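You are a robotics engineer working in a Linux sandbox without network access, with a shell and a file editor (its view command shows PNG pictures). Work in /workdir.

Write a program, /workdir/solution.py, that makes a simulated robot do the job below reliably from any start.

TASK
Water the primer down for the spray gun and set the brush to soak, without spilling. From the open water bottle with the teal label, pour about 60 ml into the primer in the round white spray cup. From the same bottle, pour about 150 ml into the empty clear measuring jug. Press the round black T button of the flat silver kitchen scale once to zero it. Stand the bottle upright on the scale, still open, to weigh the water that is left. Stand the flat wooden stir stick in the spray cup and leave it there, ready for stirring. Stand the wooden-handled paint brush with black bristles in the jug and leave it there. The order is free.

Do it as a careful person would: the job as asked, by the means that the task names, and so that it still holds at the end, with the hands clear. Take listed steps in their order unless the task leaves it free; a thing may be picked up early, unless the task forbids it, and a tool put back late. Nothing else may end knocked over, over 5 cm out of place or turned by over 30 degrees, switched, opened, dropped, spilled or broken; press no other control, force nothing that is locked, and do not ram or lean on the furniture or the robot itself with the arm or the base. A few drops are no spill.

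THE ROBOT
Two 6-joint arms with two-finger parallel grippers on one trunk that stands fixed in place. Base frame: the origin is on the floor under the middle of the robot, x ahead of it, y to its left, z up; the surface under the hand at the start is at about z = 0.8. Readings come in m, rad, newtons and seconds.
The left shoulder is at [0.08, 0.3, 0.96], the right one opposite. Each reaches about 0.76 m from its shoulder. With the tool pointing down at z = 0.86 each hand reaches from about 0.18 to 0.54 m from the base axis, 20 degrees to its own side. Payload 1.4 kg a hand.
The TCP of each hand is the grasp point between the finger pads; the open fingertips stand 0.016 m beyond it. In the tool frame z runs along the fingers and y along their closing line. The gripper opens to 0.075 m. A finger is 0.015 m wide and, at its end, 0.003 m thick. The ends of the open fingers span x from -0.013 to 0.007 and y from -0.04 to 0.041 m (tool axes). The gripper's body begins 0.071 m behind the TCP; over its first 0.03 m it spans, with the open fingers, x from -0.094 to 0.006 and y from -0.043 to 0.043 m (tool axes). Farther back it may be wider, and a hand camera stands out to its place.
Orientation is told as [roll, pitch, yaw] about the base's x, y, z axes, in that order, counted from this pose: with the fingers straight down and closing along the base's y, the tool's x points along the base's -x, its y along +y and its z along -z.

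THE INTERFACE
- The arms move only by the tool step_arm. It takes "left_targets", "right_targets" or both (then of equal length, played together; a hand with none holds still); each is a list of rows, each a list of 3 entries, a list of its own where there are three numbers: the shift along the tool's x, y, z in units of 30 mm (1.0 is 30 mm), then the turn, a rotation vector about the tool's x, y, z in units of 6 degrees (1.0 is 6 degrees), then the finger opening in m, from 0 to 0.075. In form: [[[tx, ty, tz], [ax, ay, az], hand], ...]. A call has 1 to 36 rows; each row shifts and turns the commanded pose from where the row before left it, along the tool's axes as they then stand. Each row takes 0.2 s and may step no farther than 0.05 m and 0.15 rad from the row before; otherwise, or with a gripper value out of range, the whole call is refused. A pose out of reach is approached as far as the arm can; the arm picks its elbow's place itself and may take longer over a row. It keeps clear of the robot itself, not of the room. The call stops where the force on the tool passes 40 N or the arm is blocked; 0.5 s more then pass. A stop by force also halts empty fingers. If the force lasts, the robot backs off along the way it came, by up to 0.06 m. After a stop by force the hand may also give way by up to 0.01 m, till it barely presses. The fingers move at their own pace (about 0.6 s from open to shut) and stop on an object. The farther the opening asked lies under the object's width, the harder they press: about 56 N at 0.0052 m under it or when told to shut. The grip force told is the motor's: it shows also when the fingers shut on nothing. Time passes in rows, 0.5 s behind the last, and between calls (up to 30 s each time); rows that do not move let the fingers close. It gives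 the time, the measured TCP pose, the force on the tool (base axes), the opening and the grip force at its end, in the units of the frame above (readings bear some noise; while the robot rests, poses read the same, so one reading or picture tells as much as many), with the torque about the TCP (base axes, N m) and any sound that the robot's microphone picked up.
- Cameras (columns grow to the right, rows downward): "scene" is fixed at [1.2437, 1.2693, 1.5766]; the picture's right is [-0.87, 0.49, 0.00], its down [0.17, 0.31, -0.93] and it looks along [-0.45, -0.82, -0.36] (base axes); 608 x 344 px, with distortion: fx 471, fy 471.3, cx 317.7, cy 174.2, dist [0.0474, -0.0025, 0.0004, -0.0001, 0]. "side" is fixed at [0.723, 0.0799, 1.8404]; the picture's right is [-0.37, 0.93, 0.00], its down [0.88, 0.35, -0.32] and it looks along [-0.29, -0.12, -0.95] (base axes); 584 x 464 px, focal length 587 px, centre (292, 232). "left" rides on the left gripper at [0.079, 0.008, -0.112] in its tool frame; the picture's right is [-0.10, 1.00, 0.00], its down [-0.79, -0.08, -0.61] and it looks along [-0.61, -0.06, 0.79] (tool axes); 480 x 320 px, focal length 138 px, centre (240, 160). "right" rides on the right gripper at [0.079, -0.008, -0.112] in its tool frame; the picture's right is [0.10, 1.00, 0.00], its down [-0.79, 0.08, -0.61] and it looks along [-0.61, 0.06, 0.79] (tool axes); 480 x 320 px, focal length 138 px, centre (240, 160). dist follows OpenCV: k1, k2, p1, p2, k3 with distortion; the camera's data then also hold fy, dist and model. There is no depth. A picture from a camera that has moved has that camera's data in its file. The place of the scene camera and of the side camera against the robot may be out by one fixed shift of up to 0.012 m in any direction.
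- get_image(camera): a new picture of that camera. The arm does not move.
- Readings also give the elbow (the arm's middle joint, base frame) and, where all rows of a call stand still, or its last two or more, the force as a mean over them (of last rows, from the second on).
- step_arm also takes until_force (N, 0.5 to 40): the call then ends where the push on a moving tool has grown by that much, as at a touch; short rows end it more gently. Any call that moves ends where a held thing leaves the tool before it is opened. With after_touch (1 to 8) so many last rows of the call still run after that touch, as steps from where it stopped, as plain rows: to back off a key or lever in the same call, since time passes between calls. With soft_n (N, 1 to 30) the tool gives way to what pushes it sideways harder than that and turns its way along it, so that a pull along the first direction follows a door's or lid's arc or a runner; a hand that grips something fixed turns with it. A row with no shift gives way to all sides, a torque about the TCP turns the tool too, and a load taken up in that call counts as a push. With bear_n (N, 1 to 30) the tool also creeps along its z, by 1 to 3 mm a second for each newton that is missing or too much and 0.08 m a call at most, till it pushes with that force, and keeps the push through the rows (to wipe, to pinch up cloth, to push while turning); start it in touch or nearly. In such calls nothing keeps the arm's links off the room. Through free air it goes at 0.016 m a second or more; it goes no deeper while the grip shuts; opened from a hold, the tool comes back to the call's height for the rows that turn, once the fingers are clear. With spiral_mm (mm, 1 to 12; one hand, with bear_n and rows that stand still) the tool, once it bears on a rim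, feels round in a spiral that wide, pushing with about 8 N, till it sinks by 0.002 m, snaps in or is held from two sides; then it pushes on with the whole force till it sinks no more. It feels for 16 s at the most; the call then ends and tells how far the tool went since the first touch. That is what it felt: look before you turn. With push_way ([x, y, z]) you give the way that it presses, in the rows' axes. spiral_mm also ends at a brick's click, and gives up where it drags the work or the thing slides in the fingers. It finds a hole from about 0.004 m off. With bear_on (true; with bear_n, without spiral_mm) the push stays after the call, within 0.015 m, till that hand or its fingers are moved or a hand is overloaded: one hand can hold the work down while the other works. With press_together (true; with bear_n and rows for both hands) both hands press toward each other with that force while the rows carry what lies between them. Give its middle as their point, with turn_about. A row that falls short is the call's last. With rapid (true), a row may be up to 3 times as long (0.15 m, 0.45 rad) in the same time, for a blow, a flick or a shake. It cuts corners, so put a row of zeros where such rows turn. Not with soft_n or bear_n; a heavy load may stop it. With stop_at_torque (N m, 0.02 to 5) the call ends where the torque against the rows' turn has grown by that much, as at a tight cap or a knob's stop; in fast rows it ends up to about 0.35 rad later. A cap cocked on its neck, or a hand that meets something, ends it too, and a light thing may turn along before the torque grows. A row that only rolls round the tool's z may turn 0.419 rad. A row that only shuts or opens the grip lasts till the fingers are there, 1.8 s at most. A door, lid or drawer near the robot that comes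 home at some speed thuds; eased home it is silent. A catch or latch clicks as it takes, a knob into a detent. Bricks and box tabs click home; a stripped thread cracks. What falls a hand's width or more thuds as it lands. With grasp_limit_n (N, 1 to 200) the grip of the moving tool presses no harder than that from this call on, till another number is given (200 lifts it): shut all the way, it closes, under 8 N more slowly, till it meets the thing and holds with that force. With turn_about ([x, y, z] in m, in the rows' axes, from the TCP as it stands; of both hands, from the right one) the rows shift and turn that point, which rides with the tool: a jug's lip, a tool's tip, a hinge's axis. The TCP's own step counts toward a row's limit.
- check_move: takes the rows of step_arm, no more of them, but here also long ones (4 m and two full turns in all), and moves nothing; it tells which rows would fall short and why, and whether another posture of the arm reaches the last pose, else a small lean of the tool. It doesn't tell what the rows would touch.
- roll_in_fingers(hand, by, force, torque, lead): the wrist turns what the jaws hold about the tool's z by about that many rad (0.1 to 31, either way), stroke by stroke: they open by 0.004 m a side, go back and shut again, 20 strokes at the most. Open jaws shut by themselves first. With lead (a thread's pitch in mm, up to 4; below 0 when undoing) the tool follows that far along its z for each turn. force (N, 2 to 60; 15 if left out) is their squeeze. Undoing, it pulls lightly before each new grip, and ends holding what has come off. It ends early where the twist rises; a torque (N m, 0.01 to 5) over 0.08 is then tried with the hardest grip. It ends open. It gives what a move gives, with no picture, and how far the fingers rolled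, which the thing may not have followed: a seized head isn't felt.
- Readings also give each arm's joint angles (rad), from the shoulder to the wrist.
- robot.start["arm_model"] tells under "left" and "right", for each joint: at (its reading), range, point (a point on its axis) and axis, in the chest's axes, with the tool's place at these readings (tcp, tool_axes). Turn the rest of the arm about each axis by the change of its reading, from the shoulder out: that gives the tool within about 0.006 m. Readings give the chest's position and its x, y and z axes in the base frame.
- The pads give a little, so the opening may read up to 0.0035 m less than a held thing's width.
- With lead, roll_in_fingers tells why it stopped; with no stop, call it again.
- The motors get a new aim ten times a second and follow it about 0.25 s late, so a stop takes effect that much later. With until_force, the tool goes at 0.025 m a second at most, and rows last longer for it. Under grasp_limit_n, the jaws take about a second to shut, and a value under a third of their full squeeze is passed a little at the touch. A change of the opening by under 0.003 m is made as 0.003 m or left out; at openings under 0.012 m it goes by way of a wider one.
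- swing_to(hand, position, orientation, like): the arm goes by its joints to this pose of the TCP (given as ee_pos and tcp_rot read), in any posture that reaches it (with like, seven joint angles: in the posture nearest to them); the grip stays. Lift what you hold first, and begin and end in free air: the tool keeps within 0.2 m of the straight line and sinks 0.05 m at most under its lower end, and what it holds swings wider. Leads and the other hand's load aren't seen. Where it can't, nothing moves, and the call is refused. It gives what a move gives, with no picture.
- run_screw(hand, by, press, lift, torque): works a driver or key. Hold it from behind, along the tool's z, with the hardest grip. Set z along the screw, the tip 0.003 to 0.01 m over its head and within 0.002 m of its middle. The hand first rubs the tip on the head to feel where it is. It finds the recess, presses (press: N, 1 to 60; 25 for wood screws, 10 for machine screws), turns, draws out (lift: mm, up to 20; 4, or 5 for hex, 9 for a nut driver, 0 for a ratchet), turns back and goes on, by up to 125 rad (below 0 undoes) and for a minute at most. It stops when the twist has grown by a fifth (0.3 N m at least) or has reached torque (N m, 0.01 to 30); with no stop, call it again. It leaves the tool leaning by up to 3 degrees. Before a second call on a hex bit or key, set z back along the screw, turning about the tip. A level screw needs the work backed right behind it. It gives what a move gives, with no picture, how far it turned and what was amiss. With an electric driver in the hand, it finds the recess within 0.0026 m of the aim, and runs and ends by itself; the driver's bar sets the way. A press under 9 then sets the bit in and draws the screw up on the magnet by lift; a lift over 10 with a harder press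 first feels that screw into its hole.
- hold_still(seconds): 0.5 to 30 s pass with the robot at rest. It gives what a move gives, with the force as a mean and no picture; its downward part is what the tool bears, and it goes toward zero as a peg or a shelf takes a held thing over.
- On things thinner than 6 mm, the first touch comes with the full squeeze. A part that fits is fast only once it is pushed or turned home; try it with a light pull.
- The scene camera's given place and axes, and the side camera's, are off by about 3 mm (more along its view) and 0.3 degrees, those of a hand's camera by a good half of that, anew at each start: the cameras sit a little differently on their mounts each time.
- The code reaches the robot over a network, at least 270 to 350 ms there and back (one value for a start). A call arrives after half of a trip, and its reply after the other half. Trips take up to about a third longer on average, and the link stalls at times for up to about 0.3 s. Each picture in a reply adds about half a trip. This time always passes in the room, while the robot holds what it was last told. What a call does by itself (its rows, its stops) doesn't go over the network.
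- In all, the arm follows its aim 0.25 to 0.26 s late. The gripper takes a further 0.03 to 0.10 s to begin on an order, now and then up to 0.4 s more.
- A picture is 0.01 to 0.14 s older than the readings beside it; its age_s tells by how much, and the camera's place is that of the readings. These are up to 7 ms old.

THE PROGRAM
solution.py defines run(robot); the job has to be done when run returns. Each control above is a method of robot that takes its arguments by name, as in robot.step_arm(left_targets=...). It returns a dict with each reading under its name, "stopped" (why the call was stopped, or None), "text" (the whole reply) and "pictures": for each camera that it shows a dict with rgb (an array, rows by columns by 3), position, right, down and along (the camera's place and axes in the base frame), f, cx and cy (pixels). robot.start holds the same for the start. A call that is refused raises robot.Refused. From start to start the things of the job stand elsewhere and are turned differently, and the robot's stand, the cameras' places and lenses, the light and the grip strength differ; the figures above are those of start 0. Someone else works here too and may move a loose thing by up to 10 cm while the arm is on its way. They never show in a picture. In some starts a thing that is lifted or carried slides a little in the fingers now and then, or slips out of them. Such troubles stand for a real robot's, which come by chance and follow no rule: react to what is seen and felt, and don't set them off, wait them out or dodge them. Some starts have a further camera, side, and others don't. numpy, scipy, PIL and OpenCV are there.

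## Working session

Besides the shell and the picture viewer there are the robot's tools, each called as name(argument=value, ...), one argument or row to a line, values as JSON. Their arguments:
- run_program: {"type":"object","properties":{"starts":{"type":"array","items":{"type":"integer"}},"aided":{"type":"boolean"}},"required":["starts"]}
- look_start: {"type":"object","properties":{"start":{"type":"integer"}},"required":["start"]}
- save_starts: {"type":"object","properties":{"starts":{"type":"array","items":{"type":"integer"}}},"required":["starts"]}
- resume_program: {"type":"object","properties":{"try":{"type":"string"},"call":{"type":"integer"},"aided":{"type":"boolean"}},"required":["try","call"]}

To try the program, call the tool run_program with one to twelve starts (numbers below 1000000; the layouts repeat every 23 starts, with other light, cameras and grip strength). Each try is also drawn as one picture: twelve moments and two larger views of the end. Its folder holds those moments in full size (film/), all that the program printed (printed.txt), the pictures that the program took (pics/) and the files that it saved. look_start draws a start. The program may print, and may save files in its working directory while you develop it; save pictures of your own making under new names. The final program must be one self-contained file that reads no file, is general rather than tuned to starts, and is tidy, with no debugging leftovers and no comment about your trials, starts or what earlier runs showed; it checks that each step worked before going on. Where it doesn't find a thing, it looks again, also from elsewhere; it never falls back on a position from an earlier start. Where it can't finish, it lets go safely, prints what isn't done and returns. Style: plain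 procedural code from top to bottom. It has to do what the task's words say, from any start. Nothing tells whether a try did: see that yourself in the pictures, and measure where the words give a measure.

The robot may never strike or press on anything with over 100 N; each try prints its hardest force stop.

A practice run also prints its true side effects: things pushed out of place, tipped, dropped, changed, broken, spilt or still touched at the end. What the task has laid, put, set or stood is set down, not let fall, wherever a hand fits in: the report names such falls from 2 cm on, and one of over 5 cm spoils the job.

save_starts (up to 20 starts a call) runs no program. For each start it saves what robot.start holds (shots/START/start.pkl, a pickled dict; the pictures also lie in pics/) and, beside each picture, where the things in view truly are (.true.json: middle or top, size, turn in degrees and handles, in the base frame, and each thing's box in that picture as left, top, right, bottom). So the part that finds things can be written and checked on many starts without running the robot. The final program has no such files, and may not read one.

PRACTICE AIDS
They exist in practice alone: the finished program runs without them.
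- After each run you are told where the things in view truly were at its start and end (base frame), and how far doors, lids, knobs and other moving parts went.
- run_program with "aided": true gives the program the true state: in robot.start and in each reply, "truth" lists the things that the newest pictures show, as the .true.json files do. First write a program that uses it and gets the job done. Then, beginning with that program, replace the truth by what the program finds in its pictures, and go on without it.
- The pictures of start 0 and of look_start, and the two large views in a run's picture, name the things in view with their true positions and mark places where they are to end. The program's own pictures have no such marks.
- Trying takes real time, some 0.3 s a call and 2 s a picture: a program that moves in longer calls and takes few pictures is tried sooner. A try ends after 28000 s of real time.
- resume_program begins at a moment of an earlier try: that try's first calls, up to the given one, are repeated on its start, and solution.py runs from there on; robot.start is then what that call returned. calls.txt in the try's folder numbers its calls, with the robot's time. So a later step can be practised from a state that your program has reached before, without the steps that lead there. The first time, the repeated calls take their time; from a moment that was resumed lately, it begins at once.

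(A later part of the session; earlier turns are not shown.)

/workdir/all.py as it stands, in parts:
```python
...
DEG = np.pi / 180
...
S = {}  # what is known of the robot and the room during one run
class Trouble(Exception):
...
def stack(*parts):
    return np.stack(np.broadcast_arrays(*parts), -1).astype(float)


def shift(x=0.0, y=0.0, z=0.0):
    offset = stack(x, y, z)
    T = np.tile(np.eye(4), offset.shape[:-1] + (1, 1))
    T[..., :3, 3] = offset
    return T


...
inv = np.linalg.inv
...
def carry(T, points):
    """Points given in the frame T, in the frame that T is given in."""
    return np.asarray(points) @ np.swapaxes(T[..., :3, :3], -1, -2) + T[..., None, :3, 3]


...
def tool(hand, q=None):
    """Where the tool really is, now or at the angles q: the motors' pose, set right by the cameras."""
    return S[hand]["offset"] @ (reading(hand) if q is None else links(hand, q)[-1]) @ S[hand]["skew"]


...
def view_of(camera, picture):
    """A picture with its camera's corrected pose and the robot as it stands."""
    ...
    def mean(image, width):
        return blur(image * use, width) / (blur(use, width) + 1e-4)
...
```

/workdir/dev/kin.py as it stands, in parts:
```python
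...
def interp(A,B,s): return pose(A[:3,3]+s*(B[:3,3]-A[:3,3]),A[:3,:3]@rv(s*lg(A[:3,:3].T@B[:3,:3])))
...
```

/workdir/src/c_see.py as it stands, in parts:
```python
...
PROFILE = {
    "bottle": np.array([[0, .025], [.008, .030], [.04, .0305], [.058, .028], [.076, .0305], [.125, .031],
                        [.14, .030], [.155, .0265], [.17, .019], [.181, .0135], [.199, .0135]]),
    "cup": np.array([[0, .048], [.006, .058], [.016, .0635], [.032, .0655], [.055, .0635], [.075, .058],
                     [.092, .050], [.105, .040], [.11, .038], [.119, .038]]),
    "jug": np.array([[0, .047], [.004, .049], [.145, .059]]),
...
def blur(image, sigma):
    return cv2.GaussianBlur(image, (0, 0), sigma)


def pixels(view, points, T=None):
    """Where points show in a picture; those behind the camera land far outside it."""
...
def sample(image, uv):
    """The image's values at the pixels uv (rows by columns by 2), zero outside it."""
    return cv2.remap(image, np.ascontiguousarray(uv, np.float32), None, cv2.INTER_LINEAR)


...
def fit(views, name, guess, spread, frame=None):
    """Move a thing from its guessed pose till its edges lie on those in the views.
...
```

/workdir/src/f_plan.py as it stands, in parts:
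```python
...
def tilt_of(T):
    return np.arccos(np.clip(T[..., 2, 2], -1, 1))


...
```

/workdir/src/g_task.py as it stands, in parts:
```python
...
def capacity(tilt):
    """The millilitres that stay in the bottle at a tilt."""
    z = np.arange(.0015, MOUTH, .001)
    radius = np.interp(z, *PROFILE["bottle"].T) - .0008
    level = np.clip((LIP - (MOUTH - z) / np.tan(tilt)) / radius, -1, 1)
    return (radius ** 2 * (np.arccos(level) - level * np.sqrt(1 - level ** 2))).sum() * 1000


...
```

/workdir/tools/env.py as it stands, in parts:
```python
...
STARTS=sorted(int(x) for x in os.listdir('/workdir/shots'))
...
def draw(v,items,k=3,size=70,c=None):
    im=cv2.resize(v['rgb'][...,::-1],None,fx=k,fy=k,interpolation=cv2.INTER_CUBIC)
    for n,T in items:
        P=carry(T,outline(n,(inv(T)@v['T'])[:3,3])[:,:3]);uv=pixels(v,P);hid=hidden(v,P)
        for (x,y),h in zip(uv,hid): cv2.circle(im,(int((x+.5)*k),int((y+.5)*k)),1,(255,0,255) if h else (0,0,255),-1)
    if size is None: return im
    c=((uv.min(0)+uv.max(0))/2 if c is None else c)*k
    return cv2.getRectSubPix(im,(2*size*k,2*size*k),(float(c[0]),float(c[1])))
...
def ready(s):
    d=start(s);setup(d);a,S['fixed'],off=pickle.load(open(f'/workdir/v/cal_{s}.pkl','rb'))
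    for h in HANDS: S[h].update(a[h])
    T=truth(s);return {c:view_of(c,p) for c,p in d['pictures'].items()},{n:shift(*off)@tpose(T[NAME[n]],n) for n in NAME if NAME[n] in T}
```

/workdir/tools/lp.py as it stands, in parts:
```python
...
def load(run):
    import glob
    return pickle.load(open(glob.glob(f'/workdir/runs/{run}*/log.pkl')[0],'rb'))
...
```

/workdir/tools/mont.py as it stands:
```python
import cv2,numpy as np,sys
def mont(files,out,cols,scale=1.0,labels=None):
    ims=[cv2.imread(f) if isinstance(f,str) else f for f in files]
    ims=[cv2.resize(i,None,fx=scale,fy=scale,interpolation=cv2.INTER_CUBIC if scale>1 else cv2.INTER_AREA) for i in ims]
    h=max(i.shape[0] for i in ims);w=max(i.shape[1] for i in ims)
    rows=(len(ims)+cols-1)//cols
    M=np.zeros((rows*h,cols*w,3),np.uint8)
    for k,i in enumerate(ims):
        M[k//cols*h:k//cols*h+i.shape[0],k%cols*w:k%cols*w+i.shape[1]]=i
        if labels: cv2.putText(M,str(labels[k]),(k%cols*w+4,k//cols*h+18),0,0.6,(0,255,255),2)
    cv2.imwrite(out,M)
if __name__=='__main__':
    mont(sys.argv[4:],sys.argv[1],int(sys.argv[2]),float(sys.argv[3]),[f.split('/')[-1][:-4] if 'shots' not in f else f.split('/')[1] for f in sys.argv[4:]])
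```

```bash
cd /workdir && sed -n '150,260p' runs/010_start1/out.txt; ls runs/010_start1; cat tools/env.py; cat tools/lp.py
```

```text
 plan bent cost 0.50
   l #138 n=38 at [0.562 0.277 0.948] err [-1  1 -3] [-0.2  0.1  0.1] op 0.0546 9.5 F [2.0, 0.9, -1.1]
 survey cup 0.53/127[-2  3] jug 0.41/192 sca 0.75/103[-1  1] sti 0.87/149[-1  3] bru 0.58/110[-3  7] 
 fit bottle left141 q=0.54 w=112 moved [-1  0 -1] [-0.   0.3  0. ] | vs truth [ 2 -8  9] tilt 0.3/2
   l #142 n=11 at [0.561 0.277 0.902] err [ 1  0 12] [-0.8 -0.9 -0.1] op 0.0549 10.5 F [2.9, 1.8, 2.0]
   l #143 n=5 at [0.561 0.277 0.902] err [ 0 -2 11] [-1.3 -1.5 -0.8] op 0.0546 10.0 F [4.2, 2.7, 3.7]
   l #144 n=1 at [0.561 0.277 0.902] err [0 0 6] [-0.5 -0.8 -0.2] op 0.0747 0.0 F [-0.6, 0.5, 3.4]
   l #145 n=11 at [0.533 0.351 0.917] err [-2  1  0] [-0.   0.5  0.4] op 0.0747 0.0 F [-4.0, -4.6, 0.2]
> read_scale #146 t=332.0 real=790
 plan [1.653 1.365 0.145] cost 4.80
 plan bent cost 0.77
   l #147 n=38 at [0.448 0.338 0.862] err [-1  0 -5] [-0.1  0.1 -0.1] op 0.0747 0.0 F [-0.7, 0.8, 1.1]
 fit scale left148 q=0.83 w=48 moved [ 1 -1  4] [-0.5 -0.9 -0.8] | vs truth [0 0 4] tilt 1.0/0
 display [(198, 0.94), (188, 0.917), (196, 0.917), (108, 0.914)]
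> take_bottle #149 t=341.7 real=802
 plan [-1.147  0.22   0.09 ] cost 0.28
 plan bent cost 0.11
   l #150 n=38 at [0.518 0.37  0.961] err [-1  2 -2] [0.  0.7 0.2] op 0.0747 0.1 F [-3.0, -5.2, -0.6]
 survey bot 0.57/201[-3  1] cup 0.53/127[-2  3] jug 0.41/192 sca 0.78/116[-1  1] sti 0.88/149[-1  3] bru 0.59/110[-3  7] 
 fit bottle left153 q=0.59 w=150 moved [ 0 -5  3] [-3.9  0.2  0. ] | vs truth [-3 -4  4] tilt 3.9/0
   l #154 n=8 at [0.534 0.333 0.923] err [-1  1 -2] [-0.2  0.3  0.1] op 0.0747 0.0 F [6.0, 6.3, -1.0]
 fit bottle left155 q=0.56 w=158 moved [ 5 -6  2] [2.1 2.4 0. ] | vs truth [  2 -10   7] tilt 3.2/0
   l #156 n=9 at [0.563 0.274 0.912] err [-1  2 -1] [ 0.  -0.2 -0. ] op 0.0747 0.1 F [2.2, 2.4, 0.5]
   l #157 n=1 at [0.563 0.274 0.912] err [-1  2 -1] [ 0.2 -0.3 -0. ] op 0.0564 7.2 F [0.7, 0.6, 1.2]
   l #158 n=5 at [0.563 0.274 0.912] err [-1  1  0] [-0.  -0.5 -0.1] op 0.0546 11.7 F [-0.1, -0.5, -1.7]
   l #159 n=9 at [0.563 0.274 0.972] err [-2  0 -2] [-0.3  0.8  0.1] op 0.0546 11.7 F [1.2, 0.1, -4.5]
 fit bottle left160 q=0.55 w=107 moved [-1 -4  4] [0.  1.6 0. ] | vs truth [  3 -12  10] tilt 2.0/0
> pour cup 1.25 1.569 #161 t=368.8 real=847
 plan [-2.472 -0.462  0.043  0.028] cost 3.78
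   l #161 n=25 at [0.671 0.161 0.947] err [-1  1 -2] [-0.1  0.5  0.2] op 0.0546 12.7 F [-3.4, 0.4, -0.6]
 survey cup 0.56/111[-3  2] jug 0.41/192 sca 0.76/54[-1  1] sti 0.84/123[-1  3] bru 0.59/110[-3  7] 
 fit bottle left164 q=0.50 w=103 moved [0 1 1] [0. 0. 0.] | vs truth [  0 -12  -4] tilt 71.1/71
   l #165 n=3 at [0.67  0.16  0.946] err [0 2 0] [-0.1  0.   0.1] op 0.0546 12.2 F [-2.4, 0.6, -0.6]
   l #166 n=19 at [0.672 0.161 0.974] err [ 0  1 -4] [0.3 0.1 0.4] op 0.0546 12.4 F [4.8, -0.4, -3.4]
   l #172 n=10 at [0.67  0.16  0.946] err [0 1 2] [-0.2 -0.3 -0.2] op 0.0546 11.8 F [-7.1, -0.1, -2.1]
> stand_bottle #173 t=397.4 real=939
 plan [-1.204] cost 0.42
 plan bent cost 0.44
   l #174 n=38 at [0.56  0.28  0.947] err [ 0  1 -1] [-0.  -0.6 -0.3] op 0.0542 11.2 F [5.8, 2.8, -3.4]
 survey cup 0.53/127[-2  3] jug 0.41/192 sca 0.75/105[-1  1] sti 0.88/149[-1  3] bru 0.58/110[-3  7] 
 fit bottle left177 q=0.51 w=105 moved [ 0 -1 -1] [0.  0.3 0. ] | vs truth [  2 -10  10] tilt 0.5/2
   l #178 n=11 at [0.56  0.281 0.901] err [ 0 -1 12] [-1.4 -1.7 -0.7] op 0.0546 12.3 F [-2.9, -1.8, 4.2]
   l #179 n=5 at [0.56  0.281 0.901] err [ 0  0 12] [-1.5 -1.8 -0.8] op 0.0542 11.6 F [0.5, 0.9, 4.0]
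   l #180 n=1 at [0.56  0.281 0.901] err [-3  0 -2] [-0.8 -0.2 -0.3] op 0.075 0.1 F [-1.9, -2.8, 1.4]
   l #181 n=11 at [0.531 0.354 0.916] err [-1  0 -1] [-0.2  0.1 -0. ] op 0.075 0.1 F [-3.9, -5.8, 0.4]
> read_scale #182 t=419.3 real=1001
 plan [-1.7    1.346  0.143] cost 4.81
 plan bent cost 0.76
   l #182 n=29 at [0.446 0.226 0.862] err [-1  2 -3] [ 0.  -0.   0.4] op 0.075 0.0 F [0.1, 0.0, 1.4]
 fit scale left183 q=0.82 w=65 moved [-5  4  1] [-1.9  0.5  0. ] | vs truth [-6  5  1] tilt 1.9/0
 display [(154, 0.922), (164, 0.887), (184, 0.883), (254, 0.866)]
> park left #184 t=426.4 real=1009
 plan bent cost 0.41
   l #184 n=30 at [0.29 0.45 1.05] err [0 1 2] [ 0.2 -0.6  0.4] op 0.075 0.1 F [-0.1, -1.8, -2.9]
> stand_in brush jug #186 t=436.6 real=1018
 plan [-0.065 -0.1   -0.254  0.1  ] cost 1803.46
 plan [-0.072  0.07  -0.02   0.1  ] cost 1002.25
 > turn_brush right #186 t=436.6 real=1018
  plan [-0.223 -0.74   0.     0.007] cost 0.64
  > pick right brush 0.033 -0.223 #186 t=436.6 real=1018
     r #186 n=14 at [ 0.369 -0.208  0.894] err [-1  0 -3] [-0.1  0.2 -0.2] op 0.067 0.1 F [-2.6, -1.6, 0.6]
   survey bot 0.57/201[-4  1] cup 0.53/127[-2  3] jug 0.41/192 sca 0.76/116[-1  1] sti 0.88/149[-1  3] bru 0.55/85[-6  7] ['bottle']
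   TROUBLE the bottle has been moved
  TROUBLE the bottle has been moved
 TROUBLE the bottle has been moved
Traceback (most recent call last):
  File "solution.py", line 1226, in run
    try: _run(_Robot(robot))
         ~~~~^^^^^^^^^^^^^^^
  File "solution.py", line 1151, in run
    stand_in("brush", "jug")
    ~~~~~~~~^^^^^^^^^^^^^^^^
  File "solution.py", line 1180, in g
    try: r=f(*a,**k)
           ~^^^^^^^^
  File "solution.py", line 1093, in stand_in
    turn_brush("right")
    ~~~~~~~~~~^^^^^^^^^
  File "solution.py", line 1180, in g
    try: r=f(*a,**k)
           ~^^^^^^^^
  File "solution.py", line 1069, in turn_brush
    pick(hand, name, place, slant)
    ~~~~^^^^^^^^^^^^^^^^^^^^^^^^^^
  File "solution.py", line 1180, in g
    try: r=f(*a,**k)
           ~^^^^^^^^
  File "solution.py", line 1040, in pick
    arrive(hand, shift(z=.03) @ above(.05), gap)
    ~~~~~~^^^^^^^^^^^^^^^^^^^^^^^^^^^^^^^^^^^^^^
  File "solution.py", line 797, in arrive
    raise Trouble(f"the {moved[0]} has been moved")
<run_path>.Trouble: the bottle has been moved

END {'jug': 124, 'cup': 68} 154 t 440.9 real 1024 calls 189
calls.txt
film
film.png
log.pkl
out.txt
pics
printed.txt
solution.py
import sys,os,glob,pickle,json,time
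sys.path[:0]=['/workdir/tools']
import numpy as np,cv2
from mont import mont
from summ import truth
from lp import load,pics
np.set_printoptions(linewidth=200,suppress=True,precision=3)
G={}
exec(compile(''.join(open(f).read() for f in sorted(glob.glob('/workdir/src/*.py'))),'/workdir/all.py','exec'),G)
open('/workdir/all.py','w').write(''.join(open(f).read() for f in sorted(glob.glob('/workdir/src/*.py'))))
globals().update({k:v for k,v in G.items() if not k.startswith('__') and k not in('load',)})
def start(s): return pickle.load(open(f'/workdir/shots/{s}/start.pkl','rb'))
STARTS=sorted(int(x) for x in os.listdir('/workdir/shots'))
NAME={'bottle':'water bottle','cup':'spray cup','jug':'measuring jug','scale':'kitchen scale','stick':'stir stick','brush':'paint brush'}
def rawview(p):
    v=dict(p);R=np.stack([p['right'],p['down'],p['along']],1);U,_,V=np.linalg.svd(R);T=shift(*p['position']);T[:3,:3]=U@V;v['T']=T;v['robot']=np.zeros((0,4));return v
def tpose(t,n):
    T=shift(t['centre'][0],t['centre'][1],t['foot_top_z'][0])@turn(z=t['yaw']*DEG)
    if n=='jug': T=T@shift(x=-.0135)
    return T
def draw(v,items,k=3,size=70,c=None):
    im=cv2.resize(v['rgb'][...,::-1],None,fx=k,fy=k,interpolation=cv2.INTER_CUBIC)
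    for n,T in items:
        P=carry(T,outline(n,(inv(T)@v['T'])[:3,3])[:,:3]);uv=pixels(v,P);hid=hidden(v,P)
        for (x,y),h in zip(uv,hid): cv2.circle(im,(int((x+.5)*k),int((y+.5)*k)),1,(255,0,255) if h else (0,0,255),-1)
    if size is None: return im
    c=((uv.min(0)+uv.max(0))/2 if c is None else c)*k
    return cv2.getRectSubPix(im,(2*size*k,2*size*k),(float(c[0]),float(c[1])))
def setup(d,side=True):
    S.clear();S.update(last=d,fixed={c:np.eye(4) for c in (('side','scene') if side else ('scene',))},things={},scores={})
    for h in HANDS:
        S[h]=dict(offset=np.eye(4),skew=np.eye(4),grip=np.eye(4),sure=False,way=np.zeros(6),load=0.,gap=.075,holds=None);adopt(h)
def ready(s):
    d=start(s);setup(d);a,S['fixed'],off=pickle.load(open(f'/workdir/v/cal_{s}.pkl','rb'))
    for h in HANDS: S[h].update(a[h])
    T=truth(s);return {c:view_of(c,p) for c,p in d['pictures'].items()},{n:shift(*off)@tpose(T[NAME[n]],n) for n in NAME if NAME[n] in T}
import pickle,sys,cv2,numpy as np
sys.path.insert(0,'/workdir/tools');from mont import mont
def load(run):
    import glob
    return pickle.load(open(glob.glob(f'/workdir/runs/{run}*/log.pkl')[0],'rb'))
def pics(log): return [(i,r['tag'],c,p) for i,r in enumerate(log) for c,p in r.get('pictures',{}).items()]
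if __name__=='__main__':
    P=pics(load(sys.argv[1]));sel=sys.argv[4:]
    if not sel: print([(i,t,c) for i,t,c,p in P]);sys.exit()
    Q=[x for s in sel for x in P if s in(str(x[0]),x[1]+':'+x[2],':'+x[2])]
    mont([x[3]['rgb'][...,::-1].copy() for x in Q],'/workdir/v/a.png',int(sys.argv[2]),float(sys.argv[3]),[f'{x[0]} {x[1]}' for x in Q])
```

View /workdir/runs/010_start1/film.png

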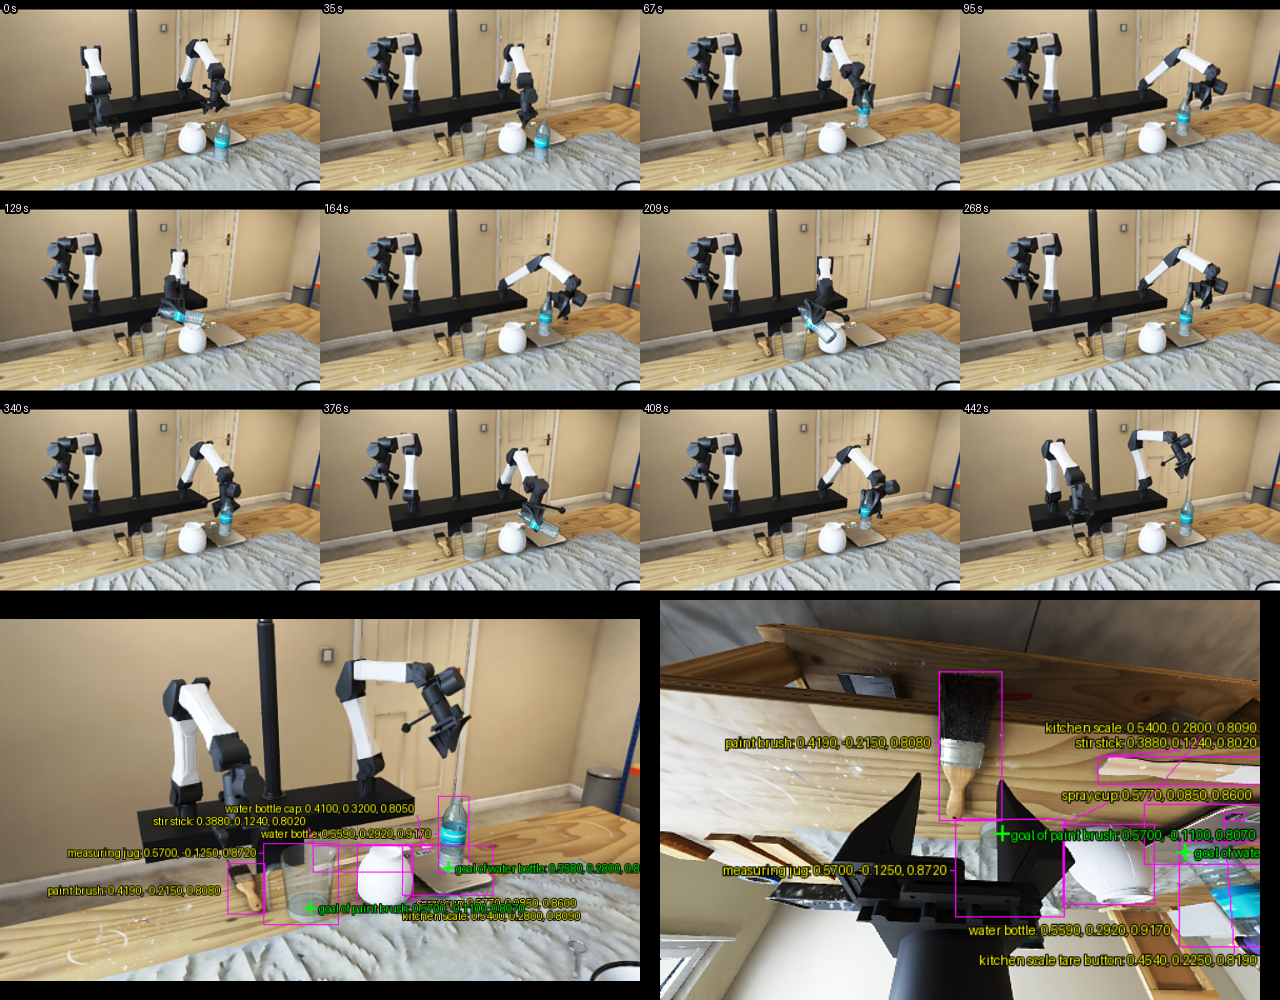

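```bash
cd /workdir && cat > tools/a1.py <<'E'
from env import *
L=load('010')
for i,r in enumerate(L):
    if r['tag']=='hold_still':
        print(i,r['t'],L[i-2]['t'])
        for j in (i-1,i+1,i+2,i+3):
            t=L[j]['tr']['water bottle'];print('  ',j,list(L[j]['pictures']),{k:v for k,v in t.items() if k in('centre','tilt','yaw','foot_top_z','size')})
        s=r['S'];S.clear();S.update(s);S['last']=r
        T=tool('left')@s['left']['grip'];print('   believed tilt',tilt_of(T)/DEG, 'centre',carry(T,[(0,0,.1)]), 'cap',capacity(tilt_of(T)))
print(L[61]['tr']['water bottle']);print(L[61]['tr']['kitchen scale']);print(L[61]['tr'].keys())
for t in range(70,96,1): print(t,round(capacity(t*DEG),1),end=' | ')
E
cd tools && python a1.py
```

```text
62 138.4 129.0
   61 ['scene'] {'centre': [0.617, -0.002, 1.009], 'size': [0.062, 0.062, 0.199], 'yaw': 131.0, 'tilt': 82, 'foot_top_z': [0.953, 1.065]}
   63 ['scene'] {'centre': [0.617, -0.002, 1.008], 'size': [0.062, 0.062, 0.199], 'yaw': 131.0, 'tilt': 82, 'foot_top_z': [0.952, 1.064]}
   64 ['side'] {'centre': [0.617, -0.002, 1.008], 'size': [0.062, 0.062, 0.199], 'yaw': 131.0, 'tilt': 82, 'foot_top_z': [0.952, 1.064]}
   65 ['left'] {'centre': [0.617, -0.002, 1.008], 'size': [0.062, 0.062, 0.199], 'yaw': 131.0, 'tilt': 82, 'foot_top_z': [0.952, 1.064]}
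   believed tilt 82.66014243729677 centre [[ 0.624 -0.012  1.005]] cap 254.53339180899397
98 225.5 216.2
   97 ['scene'] {'centre': [0.659, -0.047, 1.01], 'size': [0.062, 0.062, 0.199], 'yaw': 107.0, 'tilt': 86, 'foot_top_z': [0.962, 1.057]}
   99 ['scene'] {'centre': [0.659, -0.048, 1.012], 'size': [0.062, 0.062, 0.199], 'yaw': 107.0, 'tilt': 86, 'foot_top_z': [0.964, 1.059]}
   100 ['side'] {'centre': [0.659, -0.048, 1.012], 'size': [0.062, 0.062, 0.199], 'yaw': 107.0, 'tilt': 86, 'foot_top_z': [0.964, 1.059]}
   101 ['left'] {'centre': [0.659, -0.048, 1.012], 'size': [0.062, 0.062, 0.199], 'yaw': 107.0, 'tilt': 86, 'foot_top_z': [0.965, 1.059]}
   believed tilt 86.63281585289077 centre [[ 0.661 -0.057  1.009]] cap 177.7766818304792
132 306.5 297.1
   131 ['scene'] {'centre': [0.623, 0.189, 0.98], 'size': [0.062, 0.062, 0.199], 'yaw': 137.0, 'tilt': 88, 'foot_top_z': [0.939, 1.021]}
   133 ['scene'] {'centre': [0.623, 0.188, 0.981], 'size': [0.062, 0.062, 0.199], 'yaw': 137.0, 'tilt': 88, 'foot_top_z': [0.94, 1.021]}
   134 ['side'] {'centre': [0.623, 0.188, 0.981], 'size': [0.062, 0.062, 0.199], 'yaw': 137.0, 'tilt': 88, 'foot_top_z': [0.94, 1.022]}
   135 ['left'] {'centre': [0.623, 0.188, 0.981], 'size': [0.062, 0.062, 0.199], 'yaw': 137.0, 'tilt': 88, 'foot_top_z': [0.94, 1.022]}
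   believed tilt 88.28111263973494 centre [[0.629 0.18  0.974]] cap 146.21936678041524
168 393.0 383.7
   167 ['scene'] {'centre': [0.655, 0.164, 0.976], 'size': [0.062, 0.062, 0.199], 'yaw': 129.0, 'tilt': 90, 'foot_top_z': [0.94, 1.012]}
   169 ['scene'] {'centre': [0.655, 0.164, 0.976], 'size': [0.062, 0.062, 0.199], 'yaw': 129.0, 'tilt': 90, 'foot_top_z': [0.941, 1.012]}
   170 ['side'] {'centre': [0.655, 0.164, 0.977], 'size': [0.062, 0.062, 0.199], 'yaw': 129.0, 'tilt': 90, 'foot_top_z': [0.941, 1.012]}
   171 ['left'] {'centre': [0.655, 0.164, 0.977], 'size': [0.062, 0.062, 0.199], 'yaw': 129.0, 'tilt': 90, 'foot_top_z': [0.941, 1.012]}
   believed tilt 90.0014814803455 centre [[0.657 0.154 0.969]] cap 114.4335367668125
{'name': 'water bottle', 'centre': [0.617, -0.002, 1.009], 'size': [0.062, 0.062, 0.199], 'yaw': 131.0, 'tilt': 82, 'foot_top_z': [0.953, 1.065]}
{'name': 'kitchen scale', 'centre': [0.54, 0.28, 0.809], 'size': [0.17, 0.22, 0.018], 'yaw': -90.0, 'tilt': 0, 'foot_top_z': [0.8, 0.818]}
dict_keys(['kitchen scale tare button', 'water bottle', 'spray cup', 'measuring jug', 'kitchen scale pan', 'stir stick', 'paint brush', 'water bottle cap', 'kitchen scale', 'paint can key', 'dust sheet'])
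70 398.9 | 71 393.7 | 72 387.8 | 73 381.3 | 74 374.1 | 75 366.2 | 76 357.1 | 77 346.3 | 78 333.7 | 79 319.0 | 80 302.7 | 81 285.2 | 82 266.9 | 83 248.1 | 84 228.9 | 85 209.5 | 86 190.0 | 87 170.7 | 88 151.5 | 89 132.8 | 90 114.5 | 91 96.8 | 92 80.0 | 93 64.3 | 94 50.0 | 95 37.6 | 
```

```bash
cd /workdir && cat > tools/a2.py <<'E'
from env import *
L=load('010')
ims=[]
for i in (58,94,128,164):
    r=L[i];S.clear();S.update(r['S']);S['last']=r['read']
    v=view_of('left',r['pictures']['left'])
    B=tool('left')@S['left']['grip']
    ims.append(draw(v,[('bottle',B),('cup',S['things']['cup']),('jug',S['things']['jug'])],k=2,size=None))
mont(ims,'/workdir/v/a.png',2,.75)
ims=[]
for i in (58,94,128,164):
    for j in (i-2,i-1):
        r=L[j];S.clear();S.update(r['S']);S['last']=r['read'];c=list(r['pictures'])[0]
        v=view_of(c,r['pictures'][c]);B=tool('left')@S['left']['grip']
        P,q,w=fit([v],'bottle',B,(.008,.008,.008,.02,.02,.02),B@shift(z=.1))
        ims.append(draw(v,[('bottle',B)],k=2,size=90))
    V=[view_of(c,p) for j in (i-2,i-1) for c,p in L[j]['pictures'].items()]
    for sp in (0,.02):
        P,q,w=fit(V,'bottle',B,(.008,.008,.008,sp,sp,sp),B@shift(z=.1))
        print(i,sp,round(q,2),round(w),((P-B)@(0,0,.1,1))[:3]*1e3,'lip',((P-B)@(0,0,.2,1))[:3]*1e3,'vs truth',((P@(0,0,.1,1))[:3]-r['tr']['water bottle']['centre'])*1e3,tilt_of(P)/DEG,tilt_of(B)/DEG,r['tr']['water bottle']['tilt'])
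mont(ims,'/workdir/v/b.png',4,1)
E
cd tools && python a2.py
```

```text
58 0 0.5 127 [-6.601  6.463 -2.039] lip [-6.601  6.463 -2.039] vs truth [-0.538  0.076 -1.335] 63.19875277315408 63.19875277315408 62
58 0.02 0.59 114 [-10.813   8.937  -4.476] lip [-15.475  11.681  -5.314] vs truth [-4.75   2.55  -3.772] 63.73558222189605 63.19875277315408 62
94 0 0.48 124 [-4.314  9.367 -3.428] lip [-4.314  9.367 -3.428] vs truth [-4.282  1.158 -1.859] 65.2387026612687 65.2387026612687 65
94 0.02 0.56 121 [-5.757 11.466 -4.063] lip [-7.713 15.496 -4.103] vs truth [-5.726  3.257 -2.494] 65.26362069748656 65.2387026612687 65
128 0 0.51 113 [-11.631   9.772  -1.252] lip [-11.631   9.772  -1.252] vs truth [-6.299  1.708 -4.785] 70.05393325339638 70.05393325339638 69
128 0.02 0.57 114 [-10.171   9.073  -0.34 ] lip [-13.523  10.802  -1.135] vs truth [-4.838  1.009 -3.873] 70.53767854132573 70.05393325339638 69
164 0 0.62 120 [-5.269 13.913  2.466] lip [-5.269 13.913  2.466] vs truth [-5.351  1.459 -2.312] 71.10978887782827 71.10978887782827 71
164 0.02 0.61 118 [-5.511 13.79   2.813] lip [-6.599 14.761  2.053] vs truth [-5.593  1.337 -1.965] 71.56899530019079 71.10978887782827 71
```

View /workdir/v/a.png

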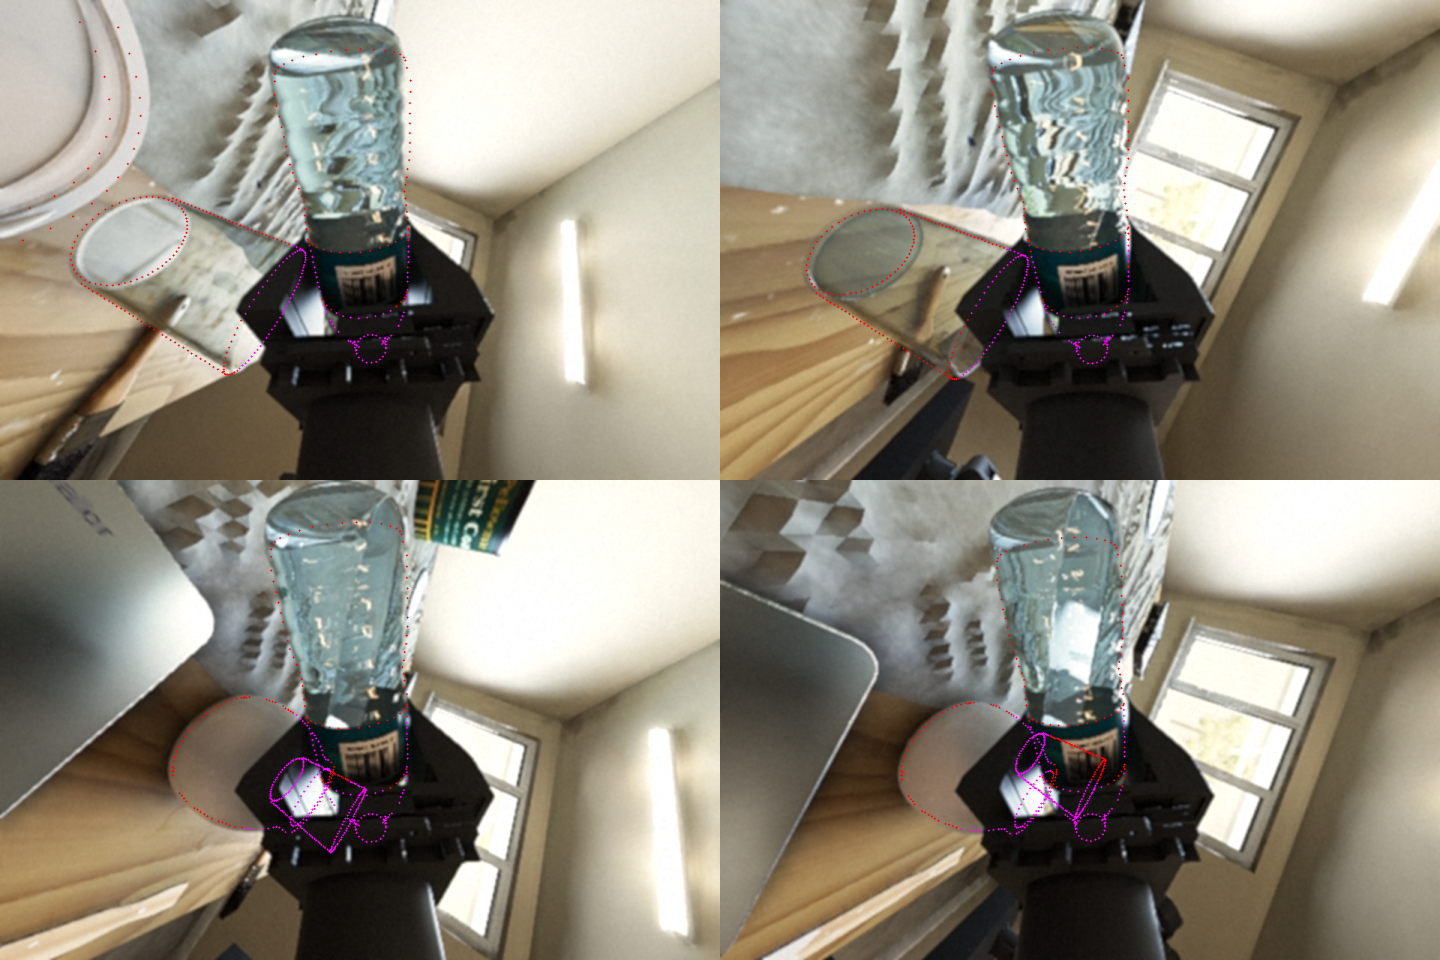

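View /workdir/v/b.png

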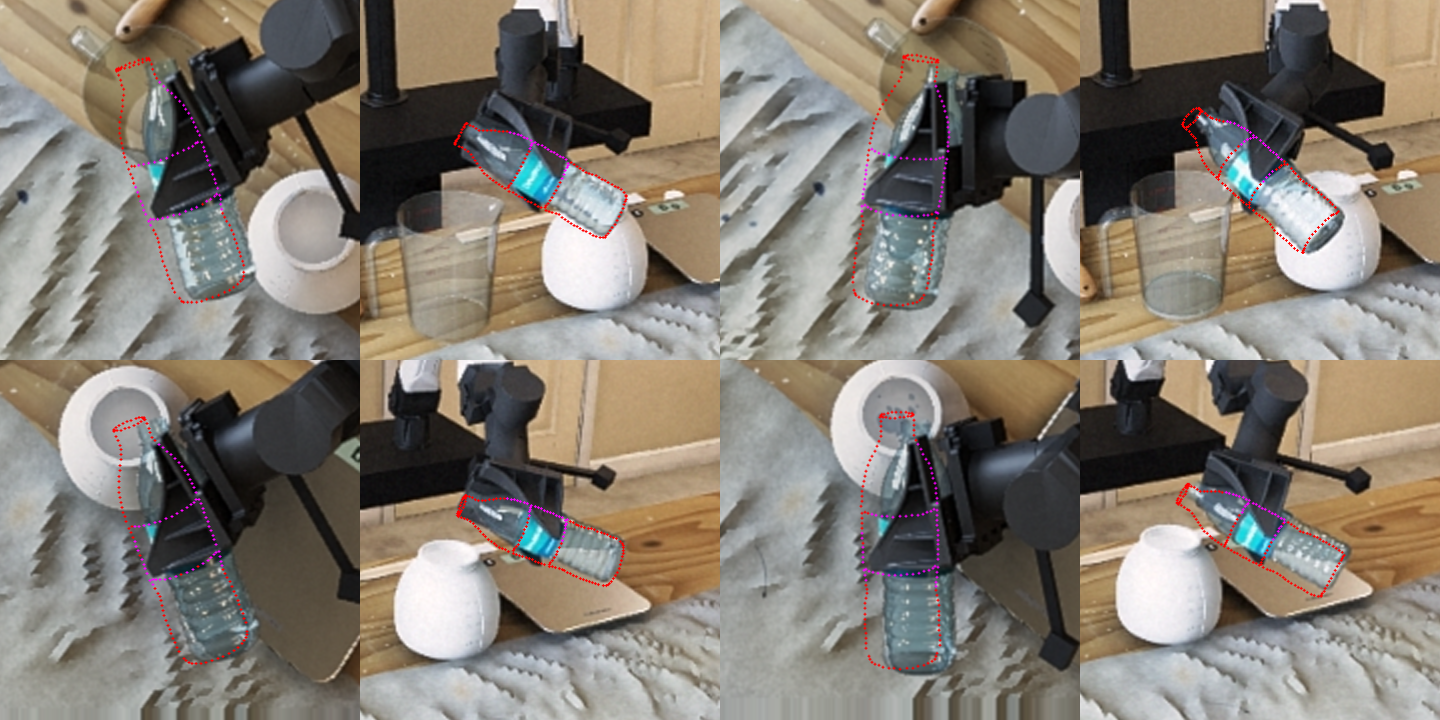

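```bash
cd /workdir && cat > tools/a3.py <<'E'
from env import *
L=load('010')
ims=[]
for i in (25,27,46,48,83,85):
    r=L[i];S.clear();S.update(r['S']);S['last']=r['read']
    v=view_of('left',r['pictures']['left']);t=r['tr']['water bottle']
    B=shift(t['centre'][0]-.002,t['centre'][1]+.002,t['foot_top_z'][0])
    im=draw(v,[('bottle',B),('cup',S['things']['cup']),('scale',S['things']['scale'])],k=3,size=None)
    ims.append(im[60:800,480:960]);print(t)
mont(ims,'/workdir/v/a.png',3,1)
E
cd tools && python a3.py
```

```text
{'name': 'water bottle', 'centre': [0.723, 0.149, 0.9], 'size': [0.062, 0.062, 0.199], 'yaw': 26.0, 'tilt': 0, 'foot_top_z': [0.8, 1.0]}
{'name': 'water bottle', 'centre': [0.723, 0.149, 0.9], 'size': [0.062, 0.062, 0.199], 'yaw': 26.0, 'tilt': 0, 'foot_top_z': [0.8, 1.0]}
{'name': 'water bottle', 'centre': [0.551, 0.281, 0.917], 'size': [0.062, 0.062, 0.199], 'yaw': 64.0, 'tilt': 0, 'foot_top_z': [0.818, 1.017]}
{'name': 'water bottle', 'centre': [0.551, 0.281, 0.917], 'size': [0.062, 0.062, 0.199], 'yaw': 64.0, 'tilt': 0, 'foot_top_z': [0.818, 1.017]}
{'name': 'water bottle', 'centre': [0.557, 0.288, 0.917], 'size': [0.062, 0.062, 0.199], 'yaw': 62.0, 'tilt': 0, 'foot_top_z': [0.818, 1.017]}
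{'name': 'water bottle', 'centre': [0.557, 0.288, 0.917], 'size': [0.062, 0.062, 0.199], 'yaw': 62.0, 'tilt': 0, 'foot_top_z': [0.818, 1.017]}
```

View /workdir/v/a.png

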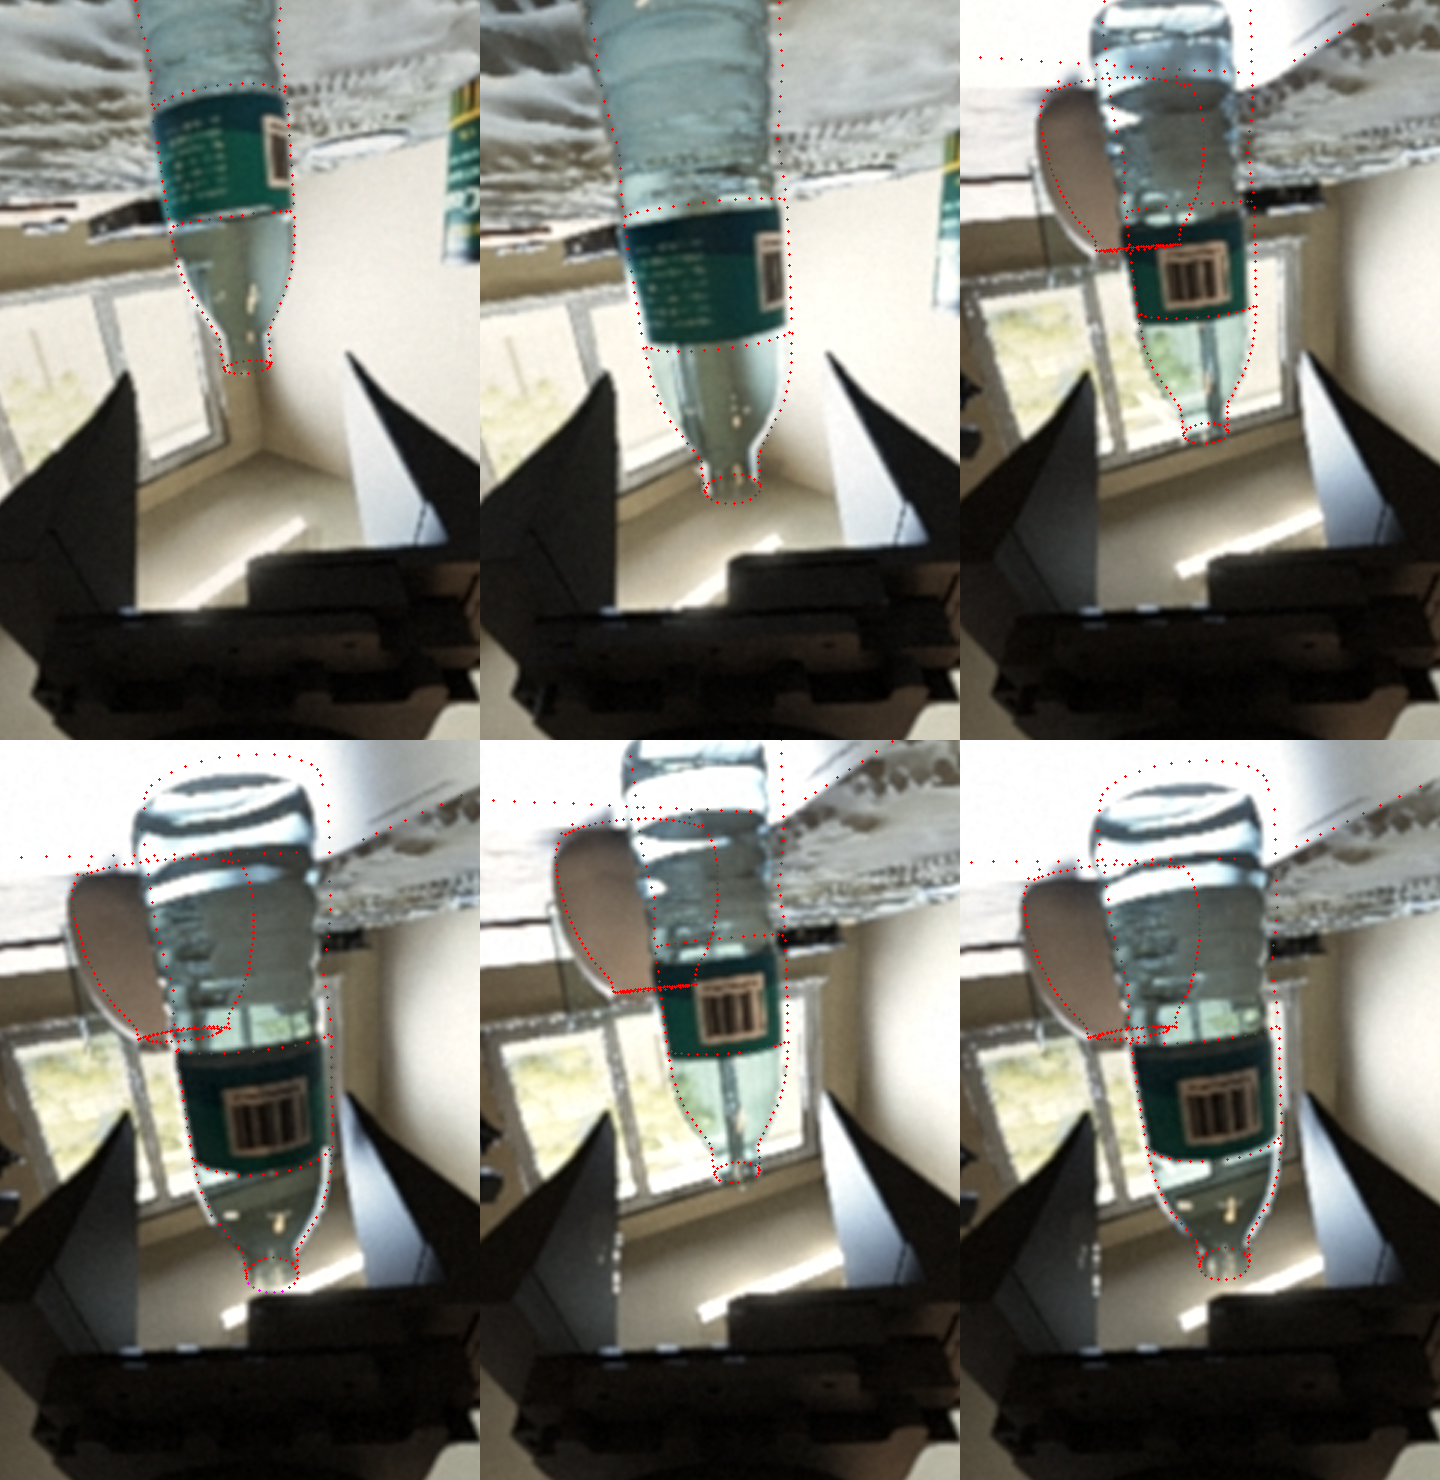

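```bash
cd /workdir && cat > tools/a4.py <<'E'
from env import *
L=load('010')
def rect(v,B):
    eye=(inv(B)@v['T'])[:3,3];d=np.hypot(*eye[:2]);az=np.arctan2(eye[1],eye[0])
    r,z=np.meshgrid(np.arange(-.04,.04,.00025),np.arange(.21,-.01,-.00025))
    a=az+np.sign(r+1e-9)*np.arccos(abs(r)/d)
    P=stack(abs(r)*np.cos(a),abs(r)*np.sin(a),z)
    return sample(v['rgb'],pixels(v,carry(B,P)))
def grid(im):
    im=np.ascontiguousarray(im[...,::-1]).astype(np.uint8)
    for z in range(0,201,10):
        y=int((210-z)*4);cv2.putText(im,str(z),(0,y+4),0,.4,(0,0,255),1)
        for r in (-30,-25,25,30): cv2.circle(im,(int((r+40)*4),y),1,(0,0,255),-1)
    pr=PROFILE['bottle']
    for z in np.arange(0,.199,.003):
        for s in(-1,1): im[int((.21-z)*4000),int((s*np.interp(z,*pr.T)+.04)*4000)]=(0,255,255)
    return im
ims=[]
for i in (25,46,83,85):
    r=L[i];S.clear();S.update(r['S']);S['last']=r['read']
    v=view_of('left',r['pictures']['left']);t=r['tr']['water bottle']
    B=shift(t['centre'][0]-.002,t['centre'][1]+.002,t['foot_top_z'][0])
    # rotate camera only to align
    P,q,w=fit([v],'bottle',B,(0,0,0,.03,.03,.03),v['T'])
    ims.append(grid(rect(v,P)))
mont(ims,'/workdir/v/a.png',4,1.1)
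acc={c:[] for c in('scene','left')}
for s in STARTS:
    V,T=ready(s)
    for c in acc:
        v=V[c];B=T['bottle']
        P,q,w=fit([v],'bottle',B,(0,0,0,.005,.005,0),v['T'])
        if q>.35 and w>60: acc[c].append(rect(v,P).astype(np.float32))
ims=[]
for c,a in acc.items():
    print(c,len(a))
    if not a: continue
    m=np.mean(a,0);ims.append(grid(np.clip((m-m.mean())*1.6+128,0,255)))
    g=np.mean([abs(np.gradient(blur(x.mean(2),1.5),axis=1)) for x in a],0);ims.append(grid(np.repeat(np.clip(g/g.max()*300,0,255)[...,None],3,2)))
mont(ims,'/workdir/v/b.png',4,1.1)
E
cd tools && time python a4.py
```

```text
scene 78
left 20
real	0m14.942s
user	0m27.200s
sys	0m1.284s
```

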